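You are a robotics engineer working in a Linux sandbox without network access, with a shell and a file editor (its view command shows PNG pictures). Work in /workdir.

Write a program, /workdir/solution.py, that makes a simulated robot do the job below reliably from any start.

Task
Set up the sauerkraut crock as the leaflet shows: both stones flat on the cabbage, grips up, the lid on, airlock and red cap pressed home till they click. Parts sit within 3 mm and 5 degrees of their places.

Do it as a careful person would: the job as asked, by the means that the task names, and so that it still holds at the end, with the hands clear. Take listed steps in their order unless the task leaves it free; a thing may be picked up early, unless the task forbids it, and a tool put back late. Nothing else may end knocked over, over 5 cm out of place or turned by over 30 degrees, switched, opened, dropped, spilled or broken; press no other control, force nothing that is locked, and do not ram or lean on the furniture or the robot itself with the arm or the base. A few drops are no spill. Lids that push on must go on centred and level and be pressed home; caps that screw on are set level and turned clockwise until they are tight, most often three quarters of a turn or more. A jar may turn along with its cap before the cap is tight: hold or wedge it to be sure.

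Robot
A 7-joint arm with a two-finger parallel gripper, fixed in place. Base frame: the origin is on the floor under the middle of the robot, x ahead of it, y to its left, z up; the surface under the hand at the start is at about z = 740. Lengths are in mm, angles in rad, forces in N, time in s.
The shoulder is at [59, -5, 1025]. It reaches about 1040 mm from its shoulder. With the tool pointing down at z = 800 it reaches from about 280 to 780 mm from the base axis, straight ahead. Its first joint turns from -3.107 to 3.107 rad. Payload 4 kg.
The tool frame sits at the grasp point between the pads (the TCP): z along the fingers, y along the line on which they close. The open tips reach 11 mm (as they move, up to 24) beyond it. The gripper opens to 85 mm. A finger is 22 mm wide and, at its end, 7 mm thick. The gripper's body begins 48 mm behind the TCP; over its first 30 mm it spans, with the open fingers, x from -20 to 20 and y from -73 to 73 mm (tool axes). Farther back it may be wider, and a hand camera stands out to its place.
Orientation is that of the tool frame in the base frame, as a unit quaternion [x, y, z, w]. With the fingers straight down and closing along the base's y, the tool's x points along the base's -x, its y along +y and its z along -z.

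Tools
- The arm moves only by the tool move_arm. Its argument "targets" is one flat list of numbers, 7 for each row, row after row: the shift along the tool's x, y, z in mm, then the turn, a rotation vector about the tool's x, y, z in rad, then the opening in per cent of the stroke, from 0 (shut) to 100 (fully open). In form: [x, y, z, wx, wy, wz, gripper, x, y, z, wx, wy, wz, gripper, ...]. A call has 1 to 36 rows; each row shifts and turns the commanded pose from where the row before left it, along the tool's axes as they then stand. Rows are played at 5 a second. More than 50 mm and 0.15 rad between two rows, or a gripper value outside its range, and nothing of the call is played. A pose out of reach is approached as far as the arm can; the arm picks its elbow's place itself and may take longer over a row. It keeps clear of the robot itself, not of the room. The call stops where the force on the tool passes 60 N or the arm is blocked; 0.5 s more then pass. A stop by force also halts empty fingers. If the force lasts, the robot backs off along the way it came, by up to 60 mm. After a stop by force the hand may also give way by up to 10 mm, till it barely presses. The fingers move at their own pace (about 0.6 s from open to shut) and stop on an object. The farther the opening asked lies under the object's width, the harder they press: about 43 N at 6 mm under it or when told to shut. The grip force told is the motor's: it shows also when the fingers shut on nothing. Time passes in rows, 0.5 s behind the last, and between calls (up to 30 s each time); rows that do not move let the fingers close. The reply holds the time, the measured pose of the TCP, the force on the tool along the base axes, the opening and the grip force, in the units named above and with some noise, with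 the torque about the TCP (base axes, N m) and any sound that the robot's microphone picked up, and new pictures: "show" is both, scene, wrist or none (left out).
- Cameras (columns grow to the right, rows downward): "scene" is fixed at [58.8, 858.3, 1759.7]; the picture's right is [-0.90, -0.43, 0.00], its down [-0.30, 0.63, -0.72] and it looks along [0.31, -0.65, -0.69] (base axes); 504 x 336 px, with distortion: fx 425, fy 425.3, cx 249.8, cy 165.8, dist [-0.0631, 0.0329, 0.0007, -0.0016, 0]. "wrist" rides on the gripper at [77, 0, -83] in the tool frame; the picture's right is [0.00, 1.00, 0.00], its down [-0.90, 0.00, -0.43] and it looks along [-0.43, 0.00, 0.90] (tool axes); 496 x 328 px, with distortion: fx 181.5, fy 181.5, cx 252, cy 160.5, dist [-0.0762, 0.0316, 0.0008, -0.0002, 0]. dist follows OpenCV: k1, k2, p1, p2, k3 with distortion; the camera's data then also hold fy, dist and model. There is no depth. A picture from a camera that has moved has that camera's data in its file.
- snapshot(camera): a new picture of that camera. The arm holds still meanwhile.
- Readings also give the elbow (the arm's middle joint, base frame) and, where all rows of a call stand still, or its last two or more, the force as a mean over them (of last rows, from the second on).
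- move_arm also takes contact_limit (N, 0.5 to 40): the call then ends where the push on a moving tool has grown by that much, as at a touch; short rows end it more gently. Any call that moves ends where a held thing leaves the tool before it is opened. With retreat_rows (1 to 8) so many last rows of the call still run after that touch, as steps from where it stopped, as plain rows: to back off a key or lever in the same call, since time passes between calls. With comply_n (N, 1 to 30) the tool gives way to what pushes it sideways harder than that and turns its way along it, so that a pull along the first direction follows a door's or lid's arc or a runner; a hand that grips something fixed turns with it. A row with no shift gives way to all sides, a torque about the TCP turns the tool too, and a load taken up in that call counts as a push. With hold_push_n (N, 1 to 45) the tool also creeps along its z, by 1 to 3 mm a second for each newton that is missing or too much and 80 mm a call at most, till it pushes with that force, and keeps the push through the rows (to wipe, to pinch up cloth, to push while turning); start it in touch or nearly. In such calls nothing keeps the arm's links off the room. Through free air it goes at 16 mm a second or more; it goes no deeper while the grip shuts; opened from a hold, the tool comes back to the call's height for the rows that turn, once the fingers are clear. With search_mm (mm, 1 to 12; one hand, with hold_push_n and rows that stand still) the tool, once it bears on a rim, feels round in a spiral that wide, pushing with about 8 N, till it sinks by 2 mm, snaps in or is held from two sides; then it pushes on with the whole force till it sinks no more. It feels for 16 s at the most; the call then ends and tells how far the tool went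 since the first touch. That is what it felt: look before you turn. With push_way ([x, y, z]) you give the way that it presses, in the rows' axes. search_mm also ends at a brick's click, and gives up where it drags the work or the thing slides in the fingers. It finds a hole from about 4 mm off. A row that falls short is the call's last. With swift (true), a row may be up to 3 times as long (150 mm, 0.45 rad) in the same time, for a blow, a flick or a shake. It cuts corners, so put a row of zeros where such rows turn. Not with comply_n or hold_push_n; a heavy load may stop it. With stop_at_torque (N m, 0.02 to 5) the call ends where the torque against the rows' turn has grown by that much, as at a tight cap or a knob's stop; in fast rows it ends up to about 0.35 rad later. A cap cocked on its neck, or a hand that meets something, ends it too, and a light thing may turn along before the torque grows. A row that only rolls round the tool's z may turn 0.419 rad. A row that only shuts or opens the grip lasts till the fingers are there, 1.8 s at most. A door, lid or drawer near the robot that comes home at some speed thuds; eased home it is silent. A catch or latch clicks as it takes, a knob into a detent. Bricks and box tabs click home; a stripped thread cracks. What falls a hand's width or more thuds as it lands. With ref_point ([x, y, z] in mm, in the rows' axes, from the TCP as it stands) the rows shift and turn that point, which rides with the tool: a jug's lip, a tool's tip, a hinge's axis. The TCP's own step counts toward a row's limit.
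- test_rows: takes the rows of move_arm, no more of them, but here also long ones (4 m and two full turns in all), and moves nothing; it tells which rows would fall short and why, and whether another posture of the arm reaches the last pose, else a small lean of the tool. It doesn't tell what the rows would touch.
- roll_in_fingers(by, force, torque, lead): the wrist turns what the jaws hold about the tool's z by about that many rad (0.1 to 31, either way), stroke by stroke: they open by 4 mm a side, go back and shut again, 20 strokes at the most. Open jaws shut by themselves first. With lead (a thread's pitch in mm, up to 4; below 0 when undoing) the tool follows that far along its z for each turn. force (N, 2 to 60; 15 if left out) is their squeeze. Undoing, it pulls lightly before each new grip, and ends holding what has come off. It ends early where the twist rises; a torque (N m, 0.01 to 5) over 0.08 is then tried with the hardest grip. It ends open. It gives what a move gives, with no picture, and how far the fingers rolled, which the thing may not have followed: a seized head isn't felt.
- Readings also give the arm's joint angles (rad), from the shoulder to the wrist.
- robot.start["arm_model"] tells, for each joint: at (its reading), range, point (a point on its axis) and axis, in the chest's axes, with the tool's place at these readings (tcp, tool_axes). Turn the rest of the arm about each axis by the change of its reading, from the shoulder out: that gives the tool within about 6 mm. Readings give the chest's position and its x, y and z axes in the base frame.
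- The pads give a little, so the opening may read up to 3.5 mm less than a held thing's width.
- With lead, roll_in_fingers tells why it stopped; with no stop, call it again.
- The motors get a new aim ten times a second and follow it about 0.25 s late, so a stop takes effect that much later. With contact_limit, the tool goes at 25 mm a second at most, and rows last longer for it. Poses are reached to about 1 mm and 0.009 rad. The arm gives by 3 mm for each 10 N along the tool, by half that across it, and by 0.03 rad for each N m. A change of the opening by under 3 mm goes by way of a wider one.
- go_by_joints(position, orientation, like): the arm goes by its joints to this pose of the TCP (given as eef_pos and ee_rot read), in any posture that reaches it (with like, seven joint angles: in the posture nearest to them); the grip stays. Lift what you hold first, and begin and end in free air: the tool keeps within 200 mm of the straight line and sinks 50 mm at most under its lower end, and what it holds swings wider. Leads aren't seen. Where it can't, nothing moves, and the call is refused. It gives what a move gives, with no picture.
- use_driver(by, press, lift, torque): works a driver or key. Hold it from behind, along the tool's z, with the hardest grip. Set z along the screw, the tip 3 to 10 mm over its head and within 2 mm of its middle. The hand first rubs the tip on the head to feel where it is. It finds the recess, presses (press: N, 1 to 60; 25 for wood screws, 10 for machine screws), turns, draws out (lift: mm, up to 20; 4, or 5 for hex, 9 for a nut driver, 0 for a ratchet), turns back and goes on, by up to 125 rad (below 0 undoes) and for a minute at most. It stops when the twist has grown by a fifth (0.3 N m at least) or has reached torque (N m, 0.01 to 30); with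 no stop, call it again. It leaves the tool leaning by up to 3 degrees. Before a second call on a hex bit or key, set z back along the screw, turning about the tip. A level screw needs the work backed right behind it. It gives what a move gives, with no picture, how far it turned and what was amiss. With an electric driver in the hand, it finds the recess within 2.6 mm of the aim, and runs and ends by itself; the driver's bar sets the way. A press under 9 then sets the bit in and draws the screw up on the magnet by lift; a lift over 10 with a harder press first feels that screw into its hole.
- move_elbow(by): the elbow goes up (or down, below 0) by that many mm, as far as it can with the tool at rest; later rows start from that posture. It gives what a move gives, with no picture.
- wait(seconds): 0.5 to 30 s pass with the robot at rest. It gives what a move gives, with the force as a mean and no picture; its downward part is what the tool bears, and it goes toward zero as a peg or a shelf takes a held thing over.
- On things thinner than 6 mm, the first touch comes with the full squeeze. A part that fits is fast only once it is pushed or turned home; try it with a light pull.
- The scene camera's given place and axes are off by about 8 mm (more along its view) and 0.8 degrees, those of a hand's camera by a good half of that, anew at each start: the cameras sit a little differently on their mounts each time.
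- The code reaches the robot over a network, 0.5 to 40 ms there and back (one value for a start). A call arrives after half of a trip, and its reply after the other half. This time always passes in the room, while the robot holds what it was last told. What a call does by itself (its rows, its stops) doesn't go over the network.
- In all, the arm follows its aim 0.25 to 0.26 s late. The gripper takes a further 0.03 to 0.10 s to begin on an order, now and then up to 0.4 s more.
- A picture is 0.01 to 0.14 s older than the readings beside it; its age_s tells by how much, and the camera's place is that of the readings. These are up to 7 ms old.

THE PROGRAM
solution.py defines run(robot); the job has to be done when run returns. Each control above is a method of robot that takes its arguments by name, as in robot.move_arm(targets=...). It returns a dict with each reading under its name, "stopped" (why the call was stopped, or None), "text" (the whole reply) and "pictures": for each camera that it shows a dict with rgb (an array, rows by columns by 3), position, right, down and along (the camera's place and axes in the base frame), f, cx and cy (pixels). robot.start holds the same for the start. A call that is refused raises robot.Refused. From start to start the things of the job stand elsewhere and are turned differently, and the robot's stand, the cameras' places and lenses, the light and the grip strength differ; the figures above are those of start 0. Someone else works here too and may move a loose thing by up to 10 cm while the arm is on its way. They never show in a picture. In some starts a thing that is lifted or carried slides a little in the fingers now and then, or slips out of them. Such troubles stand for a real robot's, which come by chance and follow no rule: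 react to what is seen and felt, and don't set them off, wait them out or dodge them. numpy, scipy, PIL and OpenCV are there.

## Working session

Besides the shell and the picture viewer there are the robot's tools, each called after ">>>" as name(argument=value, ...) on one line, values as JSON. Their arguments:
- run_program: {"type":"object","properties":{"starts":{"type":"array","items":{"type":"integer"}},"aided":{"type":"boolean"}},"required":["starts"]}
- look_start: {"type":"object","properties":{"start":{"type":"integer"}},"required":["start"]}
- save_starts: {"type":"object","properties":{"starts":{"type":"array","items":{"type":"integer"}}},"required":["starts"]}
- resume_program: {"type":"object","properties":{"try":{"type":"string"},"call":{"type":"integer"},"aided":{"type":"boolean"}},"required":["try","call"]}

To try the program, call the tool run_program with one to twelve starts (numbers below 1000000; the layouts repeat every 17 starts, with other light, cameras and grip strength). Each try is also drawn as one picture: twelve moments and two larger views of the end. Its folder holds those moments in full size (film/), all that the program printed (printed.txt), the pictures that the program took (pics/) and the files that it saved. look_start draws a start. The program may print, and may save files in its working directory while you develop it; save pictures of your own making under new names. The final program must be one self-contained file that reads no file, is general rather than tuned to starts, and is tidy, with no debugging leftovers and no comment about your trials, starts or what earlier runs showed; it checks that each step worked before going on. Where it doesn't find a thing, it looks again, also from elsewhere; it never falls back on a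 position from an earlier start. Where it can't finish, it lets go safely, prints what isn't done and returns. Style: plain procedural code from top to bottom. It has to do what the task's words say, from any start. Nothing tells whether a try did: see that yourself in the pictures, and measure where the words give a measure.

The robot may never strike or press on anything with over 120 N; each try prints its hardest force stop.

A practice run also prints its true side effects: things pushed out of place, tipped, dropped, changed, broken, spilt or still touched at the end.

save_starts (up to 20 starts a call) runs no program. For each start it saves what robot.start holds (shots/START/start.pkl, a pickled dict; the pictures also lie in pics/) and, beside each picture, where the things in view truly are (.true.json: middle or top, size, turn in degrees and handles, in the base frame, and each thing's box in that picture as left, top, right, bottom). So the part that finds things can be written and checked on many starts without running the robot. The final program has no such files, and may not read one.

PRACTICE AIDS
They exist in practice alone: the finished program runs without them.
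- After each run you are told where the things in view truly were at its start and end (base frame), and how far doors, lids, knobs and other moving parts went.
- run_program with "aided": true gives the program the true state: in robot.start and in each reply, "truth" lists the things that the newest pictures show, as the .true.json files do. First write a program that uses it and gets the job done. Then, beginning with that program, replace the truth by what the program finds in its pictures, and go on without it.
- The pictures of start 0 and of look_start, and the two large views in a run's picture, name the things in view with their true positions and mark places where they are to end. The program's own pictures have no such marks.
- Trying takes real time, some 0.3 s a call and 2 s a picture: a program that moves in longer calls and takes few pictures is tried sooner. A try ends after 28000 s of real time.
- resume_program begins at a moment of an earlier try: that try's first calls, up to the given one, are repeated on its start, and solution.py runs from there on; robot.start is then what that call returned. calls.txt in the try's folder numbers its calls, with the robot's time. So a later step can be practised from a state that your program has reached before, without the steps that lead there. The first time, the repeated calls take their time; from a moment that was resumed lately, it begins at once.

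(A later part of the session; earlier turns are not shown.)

```bash
cd /workdir; ls; wc -l src/*; cat src/build.sh
```

```text
dev
pics
runs
shots
solution.py
src
start0
viz
   173 src/a_head.py
   224 src/b_arm.py
     3 src/build.sh
   232 src/c2_find.py
   242 src/c_see.py
   152 src/d_plan.py
   256 src/e_task.py
  1279 src/final.py
    27 src/shim_check.py
    19 src/shim_fix.py
    30 src/shim_log.py
    19 src/shim_probe.py
     6 src/shim_survey.py
    44 src/shim_truth.py
  2706 total
cd /workdir/src
cat a_head.py b_arm.py c_see.py c2_find.py d_plan.py e_task.py > final.py
cat final.py "$@" > ../solution.py
```

```bash
cd /workdir; cat src/a_head.py src/b_arm.py
```

```text
"""Set up the sauerkraut crock: two stones, the lid, the airlock and its red cap.

Lengths are in mm and angles in rad. A pose is a 4x4 matrix. Each thing's frame has its origin
at the foot of its axis (for a stone, the axis of the whole disc) and z up along it.
"""
import itertools

import cv2
import numpy as np
from scipy.ndimage import map_coordinates
from scipy.spatial import ConvexHull
from scipy.spatial.transform import Rotation

TABLE = 740.0
SHOULDER = np.array([60.0, 0.0, 1025.0])
UPPER_ARM, FOREARM, HAND = 420.8, 314.3, 309.7
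JOINT_LOW = np.array([-3.05, -2.2, -3.05, 0.035, -3.05, -2.04, -3.05])
JOINT_HIGH = np.array([3.05, 2.2, 3.05, 2.53, 3.05, 2.04, 3.05])
STROKE = 85.0
HOVER = 70.0
LEAFLET = (420, 193, 265)

KIND = {"crock": "crock", "lid": "lid", "cap": "cap", "holder": "holder",
        "first stone": "stone", "second stone": "stone", "airlock": "airlock"}
# What each part sits on, and how far above that thing's origin.
SEAT = {"first stone": ("crock", 78.0), "second stone": ("crock", 78.0), "lid": ("crock", 121.0),
        "airlock": ("lid", 14.0), "cap": ("airlock", 74.5)}

# All that the program knows about the robot and the room; run() fills it.
W = {}


# ---------------------------------------------------------------- poses

def shift(x=0.0, y=0.0, z=0.0):
    pose = np.eye(4)
    pose[:3, 3] = x, y, z
    return pose


def turn(x=0.0, y=0.0, z=0.0):
    pose = np.eye(4)
    pose[:3, :3] = cv2.Rodrigues(np.array([x, y, z], float))[0]
    return pose


def inverse(pose):
    return np.linalg.inv(pose)


def apply(pose, points):
    return np.asarray(points, float) @ pose[:3, :3].T + pose[:3, 3]


def rotvec(pose):
    return Rotation.from_matrix(pose[:3, :3]).as_rotvec()


def apart(a, b):
    """Distance and angle between two poses."""
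    return np.linalg.norm(a[:3, 3] - b[:3, 3]), np.linalg.norm(rotvec(inverse(a) @ b))


def blend(a, b, share):
    pose = a @ turn(*share * rotvec(inverse(a) @ b))
    pose[:3, 3] = a[:3, 3] + share * (b[:3, 3] - a[:3, 3])
    return pose


def wrap(angle):
    return (angle + np.pi) % (2 * np.pi) - np.pi


def raised(pose, height):
    return shift(z=height) @ pose


def tool_pose(point, heading, lean):
    """Fingers down, the camera's side toward `heading`, the tips swung that way by `lean`."""
    return shift(*point) @ turn(z=heading) @ turn(x=np.pi) @ turn(y=lean)


def heading_of(tool):
    return np.arctan2(tool[0, 1], -tool[1, 1])


def polar(point):
    """Bearing and distance of a point, seen from the shoulder."""
    x, y = point[0] - SHOULDER[0], point[1] - SHOULDER[1]
    return np.arctan2(y, x), np.hypot(x, y)


def from_polar(bearing, radius, z):
    return np.array([SHOULDER[0] + radius * np.cos(bearing), SHOULDER[1] + radius * np.sin(bearing), z])


def headings(count):
    return np.arange(count) * 2 * np.pi / count


# ---------------------------------------------------------------- shapes

def ring(radius, z, count=72):
    angle = headings(count)
    return np.column_stack([radius * np.cos(angle), radius * np.sin(angle), np.full(count, z)])


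def rings(*profile):
    return np.vstack([ring(radius, z) for radius, z in profile])


def corners(box):
    return np.array(list(itertools.product(box[0:2], box[2:4], box[4:6])), float)


def half_disc(radius, flat, z):
    angle = np.linspace(np.arcsin(flat / radius), np.pi - np.arcsin(flat / radius), 37)
    return np.column_stack([radius * np.cos(angle), radius * np.sin(angle), np.full(37, z)])


def turned_skin(*profile):
    """Points about 5 mm apart on a surface of revolution."""
    points = []
    for a, b in itertools.pairwise(np.array(profile, float)):
        for radius, z in np.linspace(a, b, int(np.linalg.norm(b - a) / 5) + 2):
            points.append(ring(radius, z, int(1.25 * radius) + 1))
    return np.vstack(points)


def box_skin(box):
    """Points about 5 mm apart that fill a box."""
    axes = [np.linspace(a, b, int((b - a) / 5) + 2) for a, b in zip(box[0::2], box[1::2])]
    return np.array(list(itertools.product(*axes)))


BAR = (-20.5, 20.5, 18.3, 32.3, 17.5, 36.0)
BOUNDS = {"stone": (-58.5, 58.5, 1.5, 58.5, 0, 36), "lid": (-73.5, 73.5, -73.5, 73.5, 0, 36),
          "airlock": (-15.5, 15.5, -15.5, 15.5, 0, 84), "cap": (-19, 19, -19, 19, 0, 13),
          "holder": (-35, 35, -35, 35, 0, 32), "crock": (-76, 76, -76, 76, 0, 128)}
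DISC = turned_skin((58.5, 0), (58.5, 17.5), (0, 17.5))
SKIN = {"crock": turned_skin((76, 0), (76, 128), (63, 128), (63, 78)),
        "stone": np.vstack([DISC[DISC[:, 1] > 1], box_skin(BAR)]),
        "lid": turned_skin((73.5, 5), (73.5, 11), (19.5, 20), (19.5, 36), (0, 36)),
        "airlock": turned_skin((4, 0), (4, 22), (15.5, 22), (15.5, 84), (0, 84)),
        "cap": turned_skin((18.75, 0), (18.75, 13), (0, 13)),
        "holder": box_skin(BOUNDS["holder"])}
# The airlock's frame when it lies with its middle over the origin and its stem along x.
LYING = shift(42, 0, 15.5) @ turn(y=-np.pi / 2)


def middle(name, pose):
    return apply(pose, np.reshape(BOUNDS[KIND[name]], (3, 2)).mean(1))


def tip_reach(opening):
    """How far the fingertips stand beyond the TCP."""
    return 24 - 13 * (np.clip(opening, 0, STROKE) / STROKE) ** 2.3


def finger_boxes(opening):
    """The finger on the +y side as boxes (x, y and z ranges) in the tool frame."""
    y, tip = opening / 2, tip_reach(opening)
    return [(-11, 11, y, y + 7, tip - 38, tip), (-8, 8, y + 7, y + 11.5, tip - 38, tip - 9),
            (-11, 11, y, y + 20, tip - 47, tip - 37), (-11, 11, y, y + 32, tip - 64, tip - 46),
            (-11, 11, y, max(y + 32, 66.5), -100, tip - 63), (-20, 20, 0.6 * y, y + 12, -85, tip - 42)]


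def hand_boxes(opening):
    """The +y half of fingers, palm, connector, wrist and camera."""
    return finger_boxes(opening) + [
        (-38, 38, 0, 22, -150, -62), (-27, 27, 0, 38, -150, -62), (-51, 0, 0, 15, -145, -70),
        (-50, 50, 0, 30, -365, -140), (-36, 36, 0, 50, -365, -140),
        (20, 106, 0, 28, -130, -72), (20, 98, 0, 50, -200, -122)]


# ---------------------------------------------------------------- reach and room

def joints_for(tool):
    """Joint angles with the elbow up for a tool pose, or None where it is out of reach."""
    wrist = tool[:3, 3] - HAND * tool[:3, 2]
    bearing, radius = polar(wrist)
    rise = wrist[2] - SHOULDER[2]
    bend = (radius ** 2 + rise ** 2 - UPPER_ARM ** 2 - FOREARM ** 2) / (2 * UPPER_ARM * FOREARM)
    if abs(bend) > 1 or radius < 230:
        return None
    elbow = np.arccos(bend)
    pitch = np.arctan2(radius, rise) - np.arctan2(FOREARM * np.sin(elbow), UPPER_ARM + FOREARM * bend)
    m = (turn(z=bearing) @ turn(y=pitch + elbow)).T @ tool
    return np.array([bearing, pitch, 0, elbow, -np.arctan2(m[1, 2], m[0, 2]),
                     np.arccos(np.clip(m[2, 2], -1, 1)), wrap(np.pi - np.arctan2(m[2, 1], -m[2, 0]))])


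def joint_margin(tool):
    """How far the arm is from a joint's end, a straight elbow or a straight wrist."""
    joints = joints_for(tool)
    if joints is None:
        return -1.0
    return min((joints - JOINT_LOW).min(), (JOINT_HIGH - joints).min(), joints[3] - 0.1, joints[5] - 0.1)


def obstacles(*without):
    """Points on everything that stands on the table, but for the things named."""
    skins = [apply(pose, SKIN[KIND[name]]) for name, pose in W["things"].items() if name not in without]
    return np.vstack(skins + [W["leaflet"]])


def box_gap(boxes, local):
    """Least distance from boxes to points in their frame, 40 at most."""
    low, high = np.array(boxes)[:, 0::2], np.array(boxes)[:, 1::2]
    near = local[((local > low.min(0) - 40) & (local < high.max(0) + 40)).all(1), None]
    outside = np.maximum(np.maximum(low - near, near - high), 0)
    return np.sqrt((outside ** 2).sum(2).min(initial=1600))


def hand_gap(tool, opening, points):
    local = apply(inverse(tool), points)
    local[:, 1] = np.abs(local[:, 1])
    return box_gap(hand_boxes(opening), local)


def strain(tool, opening, points, hover=HOVER):
    """A price for coming straight down to a tool pose: 0 is easy, inf can't be done."""
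    way = [raised(tool, height) for height in (hover, hover / 2, 12, 0)]
    margin = min(joint_margin(way[0]), joint_margin(tool))
    if margin < 0.15:
        return np.inf
    gap = min(hand_gap(pose, opening, points) for pose in way)
    if gap < 0.5:
        return np.inf
    return 6 * max(0.45 - margin, 0) + 0.03 * max(10 - gap, 0) ** 2


def within_reach(tool):
    """The pose itself, or the nearest one toward the shoulder that the elbow can stretch to."""
    wrist = tool[:3, 3] - HAND * tool[:3, 2]
    bearing, radius = polar(wrist)
    excess = max(radius - np.sqrt(max(728 ** 2 - (wrist[2] - SHOULDER[2]) ** 2, 0)), 0)
    return shift(-excess * np.cos(bearing), -excess * np.sin(bearing)) @ tool


def sweep(start, end):
    """Poses from start to end round the shoulder; the camera never swings through the arm's side."""
    ends = []
    for pose in (start, end):
        bearing, radius = polar(pose[:3, 3])
        ends.append([bearing, radius, pose[2, 3], wrap(heading_of(pose) - bearing)])
    leans = [turn(z=-heading_of(pose)) @ shift(*-pose[:3, 3]) @ pose for pose in (start, end)]
    change = np.abs(np.subtract(*ends))
    length = np.linalg.norm(change[:3] * [max(ends[0][1], ends[1][1]), 1, 1])
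    angle = change[0] + change[3] + apart(*leans)[1]
    count = int(max(length / 30, angle / 0.11)) + 1
    poses = []
    for share in np.arange(1, count + 1) / count:
        bearing, radius, z, heading = np.add(np.multiply(ends[0], 1 - share), np.multiply(ends[1], share))
        pose = shift(*from_polar(bearing, radius, z)) @ turn(z=bearing + heading) @ blend(*leans, share)
        poses.append(within_reach(pose))
    return poses


def least_gap(poses, opening, points):
    """The least room, up to 18 mm, that hand and held part have along a way; -1 if the arm can't follow."""
    joints = [joints_for(pose) for pose in poses]
    if min(map(joint_margin, poses)) < 0.06 or any(np.abs(a - b).max() > 1 for a, b in itertools.pairwise(joints)):
        return -1.0
    gaps = [hand_gap(pose, opening, points) for pose in poses]
    if W["held"]:
        bounds = [BOUNDS[KIND[W["held"]]]]
        gaps += [box_gap(bounds, apply(inverse(pose @ W["in hand"]), points)) for pose in poses]
    return min(gaps + [18])


def climb(pose, z, opening, points):
    """The roomiest way from a pose up to the height z: straight up, or slanting to some side."""
    best, room = None, min(least_gap([pose], opening, points), 18) - 0.5
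    for aside, way in [(0, 0)] + list(itertools.product((30, 70, 140), polar(pose[:3, 3])[0] + np.pi + headings(8))):
        top = shift(aside * np.cos(way), aside * np.sin(way), z - pose[2, 3]) @ pose
        poses = [pose] + [within_reach(blend(pose, top, share)) for share in np.linspace(0, 1, 13)[1:]]
        gap = least_gap(poses, opening, points) - aside / 100
        if best is None or gap > best[0]:
            best = (gap, poses)
        if gap > room - aside / 100:
            break
    return best[1] if best[0] > 0 else None


def route(goal, opening):
    """Tool poses that lead to the goal clear of everything, or None."""
    start, points = W["aim"], obstacles(W["held"])
    if apart(start, goal)[0] < 110:
        poses = sweep(start, goal) + [goal]
        if least_gap(poses, opening, points) > max(least_gap([start, goal], opening, points) - 2, 0):
            return poses
    tallest = max([apply(pose, SKIN[KIND[name]])[:, 2].max() for name, pose in W["things"].items()
                   if name != W["held"]], default=TABLE)
    lowest = max(start[2, 3], goal[2, 3], tallest + 70)
    for extra, (furthest, upright) in itertools.product((0, 60, 130), ((900, False), (600, False), (560, True))):
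        up, down = (climb(pose, lowest + extra, opening, points) for pose in (start, goal))
        if up and down:
            turns = []
            for top in (up[-1], down[-1]):
                bearing, radius = polar(top[:3, 3])
                point = from_polar(bearing, min(radius, furthest), top[2, 3])
                turns.append(tool_pose(point, heading_of(top), 0) if upright else shift(*point - top[:3, 3]) @ top)
            across = [pose for a, b in itertools.pairwise([up[-1], *turns, down[-1]]) for pose in sweep(a, b)]
            if least_gap(across, opening, points) > 15:
                return up + across + down[::-1]
    return None


# ---------------------------------------------------------------- moving

def note(reply):
    """Keep the readings of a reply."""
    W["tool"] = shift(*reply["eef_pos"])
    W["tool"][:3, :3] = Rotation.from_quat(reply["ee_rot"]).as_matrix()
    W["opening"] = reply["opening"]
    W["force"] = np.array(reply["wrist_force"])
    W["clicks"] += any("heard" in line and ("snap" in line or "click" in line)
                       for line in reply["text"].splitlines())
    return reply


def play(poses, step=40.0, **options):
    """Take the tool through these poses in straight lines; tells whether it went unstopped."""
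    rows = []
    for a, b in itertools.pairwise([W["aim"]] + poses):
        distance, angle = apart(a, b)
        count = int(np.ceil(max(distance / step, angle / 0.13) - 1e-6))
        for here, there in itertools.pairwise(blend(a, b, k / count) for k in range(count + 1) if count):
            row = inverse(here) @ there
            rows.append([*row[:3, 3], *rotvec(row), 100 * W["asked"] / STROKE])
    for first in range(0, len(rows), 36):
        reply = note(W["robot"].move_arm(targets=np.ravel(rows[first:first + 36]).tolist(), **options))
        if reply["stopped"]:
            W["aim"] = W["tool"]
            return False
    W["aim"] = poses[-1]
    if "contact_limit" not in options:
        if apart(poses[-1], W["tool"])[0] > 1.5:
            note(W["robot"].wait(seconds=0.7))
        distance, angle = apart(poses[-1], W["tool"])
        W["aim"] = blend(poses[-1], W["tool"], 0.3 if distance < 3 and angle < 0.03 else 1)
    return True


def fingers(opening):
    W["asked"] = float(np.clip(opening, 0, STROKE))
    note(W["robot"].move_arm(targets=[0.0] * 6 + [100 * W["asked"] / STROKE]))


def go_by_joints(goal):
    like = joints_for(goal)
    if like is None:
        return False
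    try:
        note(W["robot"].go_by_joints(position=goal[:3, 3].tolist(), like=like.tolist(),
                                     orientation=Rotation.from_matrix(goal[:3, :3]).as_quat().tolist()))
    except W["robot"].Refused:
        return False
    W["aim"] = W["tool"]
    return True


def travel(goal):
    """Bring the tool to a pose in free air; tells whether it got there."""
    for _ in range(2):
        poses = route(goal, W["opening"])
        if poses is None:
            return False
        play(poses)
        distance, angle = apart(goal, W["tool"])
        if distance < 4 and angle < 0.04:
            return True
        if W["held"] and not holding():
            return False
        rise(max(1080 - W["aim"][2, 3], 10))
        go_by_joints(W["aim"])
    return False


def feel(goal, force, step=4.0):
    """Go straight toward a pose and stop at a touch; tells whether there was one."""
    start = W["aim"]
    if play([goal], step, contact_limit=force):
        return False
    way = (goal - start)[:3, 3]
    W["aim"] = blend(start, goal, (W["tool"] - start)[:3, 3] @ way / max(way @ way, 1))
    return True


def rise(height):
    """Go straight up, and toward the shoulder only where the arm is too short for that."""
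    return play([within_reach(raised(W["aim"], part * height)) for part in (0.1, 0.3, 0.6, 1)], 25)


def holding():
    return W["opening"] > W["width"] - 6
```

```bash
cd /workdir; cat src/c_see.py
```

```text
# ---------------------------------------------------------------- pictures

# Where the hand camera sits in the tool frame, by design; calibrate() corrects it.
MOUNT = shift(77, 0, -83.3) @ turn(y=np.radians(-25.5)) @ turn(z=np.pi / 2)


def project(view, points):
    """Pixels of points given in the base frame."""
    local = apply(inverse(view["tool"] @ W["mount"]), points)
    x, y = (local[:, :2] / np.maximum(local[:, 2:], 1)).T
    k1, k2, p1, p2, k3 = view["dist"]
    r2 = np.minimum(x * x + y * y, 4)
    gain = 1 + r2 * (k1 + r2 * (k2 + r2 * k3))
    bent = np.column_stack([x * gain + 2 * p1 * x * y + p2 * (r2 + 2 * x * x),
                            y * gain + p1 * (r2 + 2 * y * y) + 2 * p2 * x * y])
    return bent * view["lens"][[0, 1], [0, 1]] + view["lens"][:2, 2]


def rays(view, pixels):
    """The camera's place and the unit directions in which it sees these pixels."""
    camera = view["tool"] @ W["mount"]
    flat = cv2.undistortPoints(np.float64(pixels)[:, None], view["lens"], view["dist"])[:, 0]
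    ways = np.column_stack([flat, np.ones(len(flat))]) @ camera[:3, :3].T
    return camera[:3, 3], ways / np.linalg.norm(ways, axis=1, keepdims=True)


def covered(view, clouds, margin):
    """The pixels that these convex shapes cover, widened by a margin."""
    mask = np.zeros(view["rgb"].shape[:2], np.uint8)
    for cloud in clouds:
        cv2.fillConvexPoly(mask, cv2.convexHull(np.int32(project(view, cloud).clip(-2000, 2000).round())), 1)
    return cv2.dilate(mask, np.ones((2 * margin + 1, 2 * margin + 1))) > 0


def hand_pixels(view):
    boxes = [corners(box) for box in finger_boxes(view["opening"]) + [(-38, 38, 0, 38, -85, -59)]]
    return covered(view, [apply(view["tool"], box * (1, side, 1)) for box in boxes for side in (1, -1)], 2)


def between(image, low, high, soft):
    return np.clip(np.minimum(image - low, high - image) / soft + 0.5, 0, 1)


def table_colour(rgb):
    light = rgb.mean(2)
    return np.maximum(np.median(rgb[light >= np.percentile(light, 65)], 0), 1)


def develop(view):
    """Balance a picture so that the table is white, and add its colour channels and colour classes."""
    rgb = view["rgb"] / (W["tint"] * table_colour(view["rgb"]).mean())
    light, red, warm = rgb.mean(2), rgb[..., 0] - rgb[..., 1], rgb[..., 0] - rgb[..., 2]
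    view.update(light=light, dark=-light, red=red, warm=warm, cool=-3 * warm, hidden=hand_pixels(view))
    red, warm = red / (light + 0.02), warm / (light + 0.02)
    view.update(tan=red.clip(-0.05, 0.25), pink=red.clip(0, 0.7), scarlet=red.clip(0.5, 1.4) / 3)
    view["is red"] = between(red, 0.8, 9, 0.3)
    view["is brown"] = between(red, 0.2, 0.9, 0.15) * between(light, -1, 0.45, 0.15)
    view["is tan"] = between(red, 0.07, 0.5, 0.06) * between(light, 0.25, 9, 0.12)
    view["is wood"] = view["is tan"] * between(warm, 0.38, 9, 0.4)
    view["is clear"] = between(red, -0.3, -0.02, 0.05) * between(light, 0.45, 9, 0.1)
    view["is white"] = between(warm, -0.2, 0.2, 0.05) * between(light, 0.5, 9, 0.1)
    return view


def look():
    """A picture from the hand, with the pose and the opening at which it was taken."""
    reply = note(W["robot"].move_arm(targets=[0.0] * 6 + [100 * W["asked"] / STROKE], show="wrist"))
    return make_view(reply["pictures"]["wrist"])


def make_view(picture):
    lens = [[picture["f"], 0, picture["cx"]], [0, picture.get("fy", picture["f"]), picture["cy"]], [0, 0, 1]]
    return develop(dict(tool=W["tool"], opening=W["opening"], rgb=np.float32(picture["rgb"]), lens=np.array(lens),
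                        dist=np.array(picture.get("dist", np.zeros(5)), float)))


def sample(image, pixels, order=1):
    return map_coordinates(image, np.moveaxis(pixels, -1, 0)[::-1], order=order, mode="nearest")


def in_sight(view, pixels, hidden):
    height, width = hidden.shape
    inside = ((pixels > 3) & (pixels < (width - 4, height - 4))).all(-1)
    return inside & ~sample(hidden, pixels, 0)


# ---------------------------------------------------------------- fitting outlines

def silhouette(view, cloud):
    """Points about 2 pixels apart on a convex shape's outline, with their pixels and outward normals."""
    local = apply(inverse(view["tool"] @ W["mount"]), cloud)
    flat = local[:, :2] / np.maximum(local[:, 2:], 1) * view["lens"][0, 0]
    hull = cv2.convexHull(np.float32(flat), returnPoints=False)[:, 0]
    hull = np.append(hull, hull[0])
    run = np.append(0, np.cumsum(np.linalg.norm(np.diff(flat[hull], axis=0), axis=1)))
    stations = np.linspace(0, run[-1], int(np.clip(run[-1] / 2, 16, 240)), endpoint=False) + 0.01
    side = np.clip(np.searchsorted(run, stations) - 1, 0, len(hull) - 2)
    way = cloud[hull[side + 1]] - cloud[hull[side]]
    points = cloud[hull[side]] + way * ((stations - run[side]) / np.diff(run)[side])[:, None]
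    pixels = project(view, points)
    along = project(view, points + 0.01 * way) - pixels
    return points, pixels, along[:, ::-1] * (1, -1) / np.linalg.norm(along, axis=1, keepdims=True)


def edge_steps(view, channel, pixels, normals, reach):
    """How much the channel falls outward, in half pixels from -reach to reach across an outline.

    "any" takes a step of either sign, and "line" the height of a thin red line.
    """
    stations = np.arange(-reach - 1, reach + 1.01, 0.5)
    across = pixels[:, None] + stations[:, None] * normals[:, None]
    along = (normals[:, ::-1] * (1, -1))[:, None]

    def steps(image):
        profile = sum(sample(image, across + side * along) for side in (-1, 0, 1)) / 6
        return profile[:, :-4] + profile[:, 1:-3] - profile[:, 3:-1] - profile[:, 4:]

    if channel == "line":
        return sum(sample(view["red"], across[:, 2:-2] + side * along) for side in (-1, 0, 1))
    if channel == "any":
        return np.sqrt(steps(view["light"]) ** 2 + steps(view["warm"]) ** 2)
    return steps(view[channel])


def edge_offsets(view, channel, pixels, normals, reach):
    """Where along each normal the nearest strong edge lies, and whether there is one."""
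    steps = edge_steps(view, channel, pixels, normals, reach)
    stations = np.linspace(-reach, reach, steps.shape[1])
    peaks = (steps[:, 1:-1] > steps[:, :-2]) & (steps[:, 1:-1] >= steps[:, 2:])
    best = (peaks * steps[:, 1:-1] * np.exp(-0.5 * (stations[1:-1] / reach) ** 2)).argmax(1)
    rows = np.arange(len(best))
    before, peak, after = (steps[rows, best + k] for k in range(3))
    offsets = stations[best + 1] + 0.25 * (before - after) / np.minimum(before - 2 * peak + after, -1e-6)
    return offsets, peaks[rows, best] & (peak > 0.02)


def fit(outlines, pose, views, pivot, leeway, reaches=(7, 4, 3, 2, 2)):
    """Move a pose until its outlines lie on the pictures' edges.

    An outline is a convex cloud, the channel in which it is bright, and clouds that hide parts of it.
    `leeway` tells how far the pose may shift and turn along the axes of `pivot`.
    Returns the pose and the share of the visible outline that found its edge.
    """
    leeway = np.array(leeway, float)
    free = np.flatnonzero(leeway)
    nudges = [pivot @ shift(*step[:3]) @ turn(*step[3:]) @ inverse(pivot) for step in 1e-3 * np.eye(6)[free]]
    change, moved, share = np.zeros(6), pose, 0.0
    for reach in reaches:
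        slopes, offsets, visible = [], [], 0
        for view, (cloud, channel, screens) in itertools.product(views, outlines):
            points, pixels, normals = silhouette(view, apply(moved, cloud))
            hidden = view["hidden"] | covered(view, [apply(moved, screen) for screen in screens], 1)
            seen = in_sight(view, pixels, hidden)
            if channel == "line":
                seen &= ((points - apply(moved, cloud.mean(0))) * ((view["tool"] @ W["mount"])[:3, 3] - points)).sum(1) > 0
            offset, found = edge_offsets(view, channel, pixels, normals, reach)
            slope = [((project(view, apply(nudge, points)) - pixels) * normals).sum(1) * 1e3 for nudge in nudges]
            slopes.append(np.transpose(slope)[seen & found])
            offsets.append(offset[seen & found])
            visible += seen.sum()
        slopes, offsets = np.vstack(slopes), np.concatenate(offsets)
        if len(offsets) < 10:
            return pose, 0.0
        step = np.zeros(len(free))
        for scale in np.linspace(0.6, 0.2, 8) * reach:
            weighted = slopes.T / (1 + ((offsets - slopes @ step) / scale) ** 2)
            step = np.linalg.solve(weighted @ slopes + np.diag(leeway[free] ** -2),
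                                   weighted @ offsets - change[free] * leeway[free] ** -2)
        change[free] += step
        moved = pivot @ shift(*change[:3]) @ turn(*change[3:]) @ inverse(pivot) @ pose
        share = (np.abs(offsets - slopes @ step) < 1).sum() / visible
    return moved, share


def pad_outlines(opening):
    y, tip = opening / 2 - 0.3, tip_reach(opening) - 1
    pad = np.vstack([corners((-9.4, 9.4, y, y + 8, tip - 1, tip)), corners((-10.4, 10.4, y, y + 8, tip - 36, tip - 35))])
    screens = [corners((-13, 13, y + 6, y + 15, tip - 44, tip - 8)), corners((-16, 16, y - 4, y + 20, tip - 49, tip - 33))]
    return [(pad * (1, side, 1), "dark", [screen * (1, side, 1) for screen in screens]) for side in (1, -1)]


def calibrate(views):
    """Measure the camera's tint, and its place on the hand from where it shows the pads."""
    light = np.sort([view["light"] for view in views], 0)[-2:].mean(0)
    clean = dict(views[0], tool=np.eye(4), dark=-light, hidden=np.zeros(light.shape, bool))
    outlines = pad_outlines(np.mean([view["opening"] for view in views]))
    points, _, normals = map(np.vstack, zip(*(silhouette(clean, cloud) for cloud, _, _ in outlines)))
    tips = points[:, 2] > points[:, 2].max() - 9

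    def contrast(offset):
        pixels = project(clean, points[tips] + offset)
        step = sample(light, pixels + 2 * normals[tips]) - sample(light, pixels - 2 * normals[tips])
        return np.minimum(step, 0.4).mean()

    rough = shift(*max(itertools.product(np.arange(-15, 15.1, 2), repeat=3), key=contrast))
    pose, share = fit(outlines, rough, [clean], W["mount"], (9, 9, 9, 0.002, 0.002, 0.01), (4, 3, 2, 2, 2))
    if share > 0.5:
        W["mount"] = inverse(pose) @ W["mount"]
    tint = np.median([table_colour(view["rgb"]) / table_colour(view["rgb"]).mean() for view in views], 0)
    W["tint"] = tint / tint.mean()
    for view in views:
        develop(view)
    return share > 0.5


# ---------------------------------------------------------------- the leaflet

def find_leaflet(views):
    """Points on the leaflet's sloping face, from marks that two pictures share."""
    sift, marks, points = cv2.SIFT_create(contrastThreshold=0.02), [], [np.zeros((0, 3))]
    for view in views:
        keys, codes = sift.detectAndCompute(np.uint8(np.clip(210 * view["light"], 0, 255)), np.uint8(~view["hidden"]))
        if len(keys) > 2:
            marks.append((*rays(view, [key.pt for key in keys]), codes))
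    for (eye_a, ways_a, codes_a), (eye_b, ways_b, codes_b) in itertools.combinations(marks, 2):
        pairs = [(m.queryIdx, m.trainIdx) for m, n in cv2.BFMatcher().knnMatch(codes_a, codes_b, 2)
                 if m.distance < 0.8 * n.distance]
        for i, j in pairs:
            a, b = ways_a[i], ways_b[j]
            (s, t), *_ = np.linalg.lstsq(np.column_stack([a, -b]), eye_b - eye_a, rcond=None)
            if a @ b < 0.985 and min(s, t) > 0 and np.linalg.norm(eye_a + s * a - eye_b - t * b) < 5:
                points.append([eye_a + s * a])
    points = np.vstack(points)
    points = points[(points[:, 2] > TABLE + 40) & (points[:, 2] < TABLE + LEAFLET[2])]
    width, depth, height = LEAFLET
    best = (0, None, None)
    for heading in W["bearing"] + np.radians(np.arange(-60, 60.1, 1)):
        local = apply(turn(z=-heading), points)
        foot = local[:, 0] - (local[:, 2] - TABLE) * depth / height
        near = np.abs(foot[:, None] - foot) < 6
        if len(near) and near.sum(1).max() > best[0]:
            on_face = near[near.sum(1).argmax()]
            best = (on_face.sum(), heading, np.median(foot[on_face]), *np.percentile(local[on_face, 1], (4, 96)))
    if best[0] < 12:
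        return np.zeros((0, 3))
    _, heading, foot, right, left = best
    right, left = min(right - 20, left + 20 - width), max(left + 20, right - 20 + width)
    face = [(foot + depth * up, y, TABLE + height * up) for up in np.linspace(0, 1, 28)
            for y in np.arange(right, left + 6, 12)]
    return apply(turn(z=heading), face)
```

```bash
cd /workdir; cat src/c2_find.py
```

```text
# ---------------------------------------------------------------- recognising things

# The colour class of each shape, the height at which it shows best, and its number of headings.
LOOKS = {"crock": ("is brown", 122, 1), "lid": ("is brown", 11, 1), "cap": ("is red", 7, 1),
         "holder": ("is wood", 20, 36), "stone": ("is tan", 10, 36), "airlock": ("is clear", 15.5, 48)}
BAND = rings((74.7, 95.5), (74.7, 123), (72.7, 126.5))
HALF = np.vstack([half_disc(57.85, 1.4, 0.5), half_disc(57.85, 1.4, 16.9)])
RIM, KNOB, GROMMET = rings((73.2, 10.2), (73.2, 12.1)), rings((19.5, 20), (19.5, 36)), ring(10.5, 35.2)
BODY, STEM = rings((15.5, 22), (15.5, 84)), rings((4, 0), (4, 22))
CAP = rings((17.6, 0), (18.65, 3), (18.65, 12.6))
BAR_TOP, BAR_FOOT = corners((-20, 20, 18.7, 31.9, 35, 35.5)), corners((-19, 19, 20, 30.6, 17, 28))
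BAND_UNDER_LID, BODY_ON_LID = BAND - (0, 0, SEAT["lid"][1]), BODY + (0, 0, SEAT["airlock"][1])
OUTLINES = {"crock": [(BAND, "dark", [])],
            "stone": [(HALF, "tan", [corners(BAR)])],
            "lid": [(RIM, "dark", [KNOB])],
            "cap": [(CAP, "pink", [])],
            "holder": [(corners(BOUNDS["holder"]), "tan", [])],
            "airlock": [(BODY, "cool", [STEM]), (STEM, "cool", [BODY]), (ring(15.6, 52), "line", [])]}
# The outlines by which the parts are measured on the crock.
SEATED = {"stone": [(BAR_TOP, "light", [BAR_FOOT])],
          "lid": [(RIM, "dark", [BAND_UNDER_LID, BODY_ON_LID]), (GROMMET, "dark", [])],
          "airlock": [(BODY, "cool", [])],
          "cap": [(CAP, "scarlet", [])]}


def distance_outside(shape, x, y):
    """How far points lie outside a shape seen from above, with the thing's middle at the origin."""
    if shape == "stone":
        return np.maximum(np.hypot(x, y + 30) - 58, -28.5 - y)
    if shape == "holder":
        return np.maximum(abs(x), abs(y)) - 35
    if shape == "airlock":
        return np.minimum(np.maximum(abs(x + 11) - 31, abs(y) - 15.5), np.maximum(abs(x - 30) - 12, abs(y) - 5))
    if shape == "crock":
        return abs(np.hypot(x, y) - 68) - 7
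    return np.hypot(x, y) - BOUNDS[shape][1]


def from_above(views, channel, grid):
    """A colour class at a grid of points, as the mean over the pictures that show them."""
    total, count = 0.006, 0.02
    for view in views:
        pixels = project(view, grid.reshape(-1, 3))
        seen = in_sight(view, pixels, view["hidden"])
        total, count = total + seen * sample(view[channel], pixels), count + seen
    return np.float32(total / count).reshape(grid.shape[:2])


def level_grid(centre, reach, cell, z):
    steps = np.arange(-int(reach / cell), int(reach / cell) + 1) * cell
    return np.dstack(np.broadcast_arrays(centre[0] + steps, centre[1] + steps[:, None], z))


def scan(shape, views, centre, reach, floor=TABLE):
    """A score up to 1, and the pose near `centre` at which a shape and its colour fit best."""
    channel, height, count = LOOKS[shape]
    cell, size = 2.0 if reach < 300 else 3.0, 90 if count == 1 else 70
    grid = level_grid(centre, reach + size, cell, floor + height)
    plan = from_above(views, channel, grid)
    away = np.linalg.norm(grid[..., :2] - centre[:2], axis=2)
    allowed = (away <= reach) & (grid[..., :2] @ W["table"][:, :2].T + W["table"][:, 2] < 0).all(2)
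    best = (-1.0, None)
    for angle in headings(count):
        x, y, _ = np.moveaxis(apply(turn(z=-angle), level_grid((0, 0), size, cell, 0)), 2, 0)
        outside = distance_outside(shape, x, y)
        inner, outer = outside < 0, (outside > 1.5) & (outside < 11)
        scores = cv2.filter2D(plan, -1, inner / inner.sum() - outer / outer.sum()) - 0.05 * away / max(reach, 100)
        scores[~allowed] = -1
        if scores.max() > best[0]:
            x, y, _ = grid.reshape(-1, 3)[scores.argmax()]
            best = (scores.max(), resting(shape, x, y, angle, floor))
    return best


def screened(view, clouds):
    """The picture with the pixels of these convex shapes taken as hidden."""
    camera = view["tool"] @ W["mount"]
    ahead = [cloud[apply(inverse(camera), cloud)[:, 2] > 20] for cloud in clouds]
    return dict(view, hidden=view["hidden"] | covered(view, [cloud for cloud in ahead if len(cloud) > 2], 2))


def find_table(views):
    """The edges of the table top, as rows a, b, c with a x + b y + c below 0 inside."""
    grid = level_grid(from_polar(W["bearing"], 500, 0), 700, 10, TABLE)
    white = cv2.erode(np.uint8(from_above(views, "is white", grid) > 0.6), np.ones((3, 3)))
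    _, labels, stats, _ = cv2.connectedComponentsWithStats(white)
    return ConvexHull(grid[labels == 1 + stats[1:, cv2.CC_STAT_AREA].argmax(), :2]).equations


def stacked():
    """The crock and the parts that rest in or on it."""
    return {"crock"} | {name for name, pose in W["things"].items() if pose[2, 3] > TABLE + 45 and name != W["held"]}


def without_others(name, views):
    """The pictures without the held part and, for a thing on the table, without all other things."""
    clouds = [apply(pose, SKIN[KIND[other]]) for other, pose in W["things"].items() if other not in (name, W["held"])]
    clouds = [] if name in stacked() else clouds + [W["leaflet"]]
    if W["held"]:
        return [screened(view, clouds + [apply(view["tool"] @ W["in hand"], SKIN[KIND[W["held"]]])]) for view in views]
    return [screened(view, clouds) for view in views]


def values_at(views, channel, points):
    """A channel's mean at these points, over the pictures that show most of them; else nan."""
    values = []
    for view in views:
        pixels = project(view, points)
        seen = in_sight(view, pixels, view["hidden"])
        if seen.mean() > 0.5:
            values.append(sample(view[channel], pixels[seen]).mean())
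    return np.mean(values) if values else np.nan


def stem_evidence(pose, views):
    """How well an airlock lies this way round: its stem shows, and the water at that end is bluer."""
    stem = [values_at(views, "is clear", apply(pose, [(0, y, z) for z in range(2, 13)])) for y in (-8, -2, 2, 8)]
    halves = [values_at(views, "cool", apply(pose, [(0, y, z + dz) for y in range(-9, 10, 3) for dz in (-4, 0, 4)]))
              for z in (34, 72)]
    return np.nan_to_num(np.dot((-1, 1, 1, -1), stem), nan=0.1) + 5 * np.nan_to_num(halves[0] - halves[1])


def open_side_up(pose, views):
    """Whether the cap shows its dark inside."""
    inside, edge = (values_at(views, "red", apply(pose, ring(radius, 12.6))) for radius in (12.5, 16.8))
    W["dbg2"] = inside / edge
    return inside < 0.75 * edge


def settle(name, starts, outlines, views, leeway=5.0):
    """The best fit of a level thing's place and heading from these starts; None where none fits."""
    fits = []
    for pose in starts:
        centre = middle(name, pose)
        turns = KIND[name] in ("stone", "holder") or abs(pose[2, 2]) < 0.5
        nearest = min(np.linalg.norm((view["tool"] @ W["mount"])[:3, 3] - centre) for view in views)
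        reach = int(np.clip(200 * leeway / nearest, 3, 8))
        fits.append(fit(outlines, pose, views, shift(*centre), (leeway, leeway, 0, 0, 0, 0.1 * turns), (reach, reach, 3, 2, 2)))
    pose, share = max(fits, key=lambda option: option[1])
    W["dbg"] = (W["dbg"][0], share)
    return pose if share > 0.35 else None


def detect(name, views, centre, reach):
    """The pose of a thing on the table; None where it isn't seen."""
    kind, views = KIND[name], without_others(name, views)
    score, pose = scan(kind, views, centre, reach)
    W["dbg"] = (score, 0)
    if score < 0.2:
        return None
    starts = [pose, pose @ shift(z=106) @ turn(x=np.pi)] if kind == "airlock" else [pose]
    if name in W["things"] and np.linalg.norm(middle(name, pose) - centre) < 15:
        starts.append(W["things"][name])
    pose = settle(name, starts, OUTLINES[kind], views)
    if pose is not None and kind == "airlock":
        pose = max(pose, pose @ shift(z=104) @ turn(x=np.pi), key=lambda option: stem_evidence(option, views))
        pose = settle(name, [pose], OUTLINES[kind], views, 3)
    if pose is not None and kind == "cap":
        W["cap upside down"] = open_side_up(pose, views)
    return pose


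def find_things(views, names):
    """Look for these things anywhere on the table."""
    for name in names:
        pose = detect(name, views, from_polar(W["bearing"], 520, 0), 520)
        if pose is not None:
            W["things"][name] = pose
        if name == "crock" and not len(W["leaflet"]):
            W["leaflet"] = find_leaflet(without_others("lid", views))


def follow_crock(views, reach):
    """Find the crock again, open or closed, and move along what it bears; tells whether it is there."""
    old = W["things"]["crock"]
    if "lid" in stacked():
        score, pose = scan("lid", views, old[:3, 3], reach, TABLE + SEAT["lid"][1])
        outline = np.vstack([BAND, RIM + (0, 0, SEAT["lid"][1])])
    else:
        (score, pose), outline = scan("crock", views, old[:3, 3], reach), BAND
    W["dbg"] = (score, 0)
    starts = [shift(*pose[:2, 3], TABLE), old][:1 + (np.linalg.norm((pose - old)[:2, 3]) < 25)]
    pose = settle("crock", starts, [(outline, "dark", [])], views) if score > 0.15 else None
    if pose is None:
        return False
    W["split unsure"] |= apart(old, pose)[0] > 4 and len(stacked()) > 1
    for name in stacked():
        W["things"][name] = shift(*(pose - old)[:3, 3]) @ W["things"][name]
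    return True


def stone_in_crock(name, views):
    """The pose of a stone on the cabbage, by its colour and its bright grip; None where there is none."""
    poses = [seat_pose(name, angle) @ shift(x, y) for angle in headings(72) for x in (-4, 0, 4) for y in range(-24, 5, 3)]
    for other in stacked() - {name, "crock"}:
        poses = [pose for pose in poses if np.linalg.norm(middle(name, pose) - middle(other, W["things"][other])) > 40]
    spots = ([(x, y, 36) for x in range(-16, 17, 8) for y in (21.5, 25.3, 29)],
             [(x, y, 36) for x in range(-16, 17, 8) for y in (14, 37)] + [(-26, 25, 36), (26, 25, 36)],
             half_disc(44, 8, 17)[::3])
    grip, beside, body = (from_above(views, channel, np.array([apply(pose, points) for pose in poses])).mean(1)
                          for channel, points in zip(("light", "light", "is tan"), spots))
    scores = grip - beside + 0.3 * body
    W["dbg"] = (scores.max(), 0)
    starts = [poses[scores.argmax()], W["things"][name]]
    return settle(name, starts[:1 + (apart(*starts)[1] < 0.3)], SEATED["stone"], views, 3) if scores.max() > 0.2 else None


def relocate(name, views, reach=130):
    """Measure a thing again, on the table or on the crock; tells whether it is there."""
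    old, kind = W["things"][name], KIND[name]
    if name in stacked():
        views = without_others(name, views)
        if not follow_crock(views, reach):
            return False
        if name == "crock":
            return True
        pose = stone_in_crock(name, views) if kind == "stone" else settle(name, [W["things"][name]], SEATED[kind], views, 2)
    else:
        pose = detect(name, views, middle(name, old), reach)
    if pose is not None:
        W["things"][name] = shift(*(pose - old)[:3, 3]) @ old if kind in ("lid", "cap") else pose
    return pose is not None


def check_hand(view):
    """Measure how the held part sits between the fingers, where it may have slid or swung."""
    kind = KIND[W["held"]]
    outlines = [(cloud, "any" if kind == "stone" else channel, screens) for cloud, channel, screens in OUTLINES[kind]]
    pose, share = fit(outlines, view["tool"] @ W["in hand"], [view], view["tool"], (2, 0, 2, 0, 0.04, 0))
    W["dbg"] = (pose, share)
```

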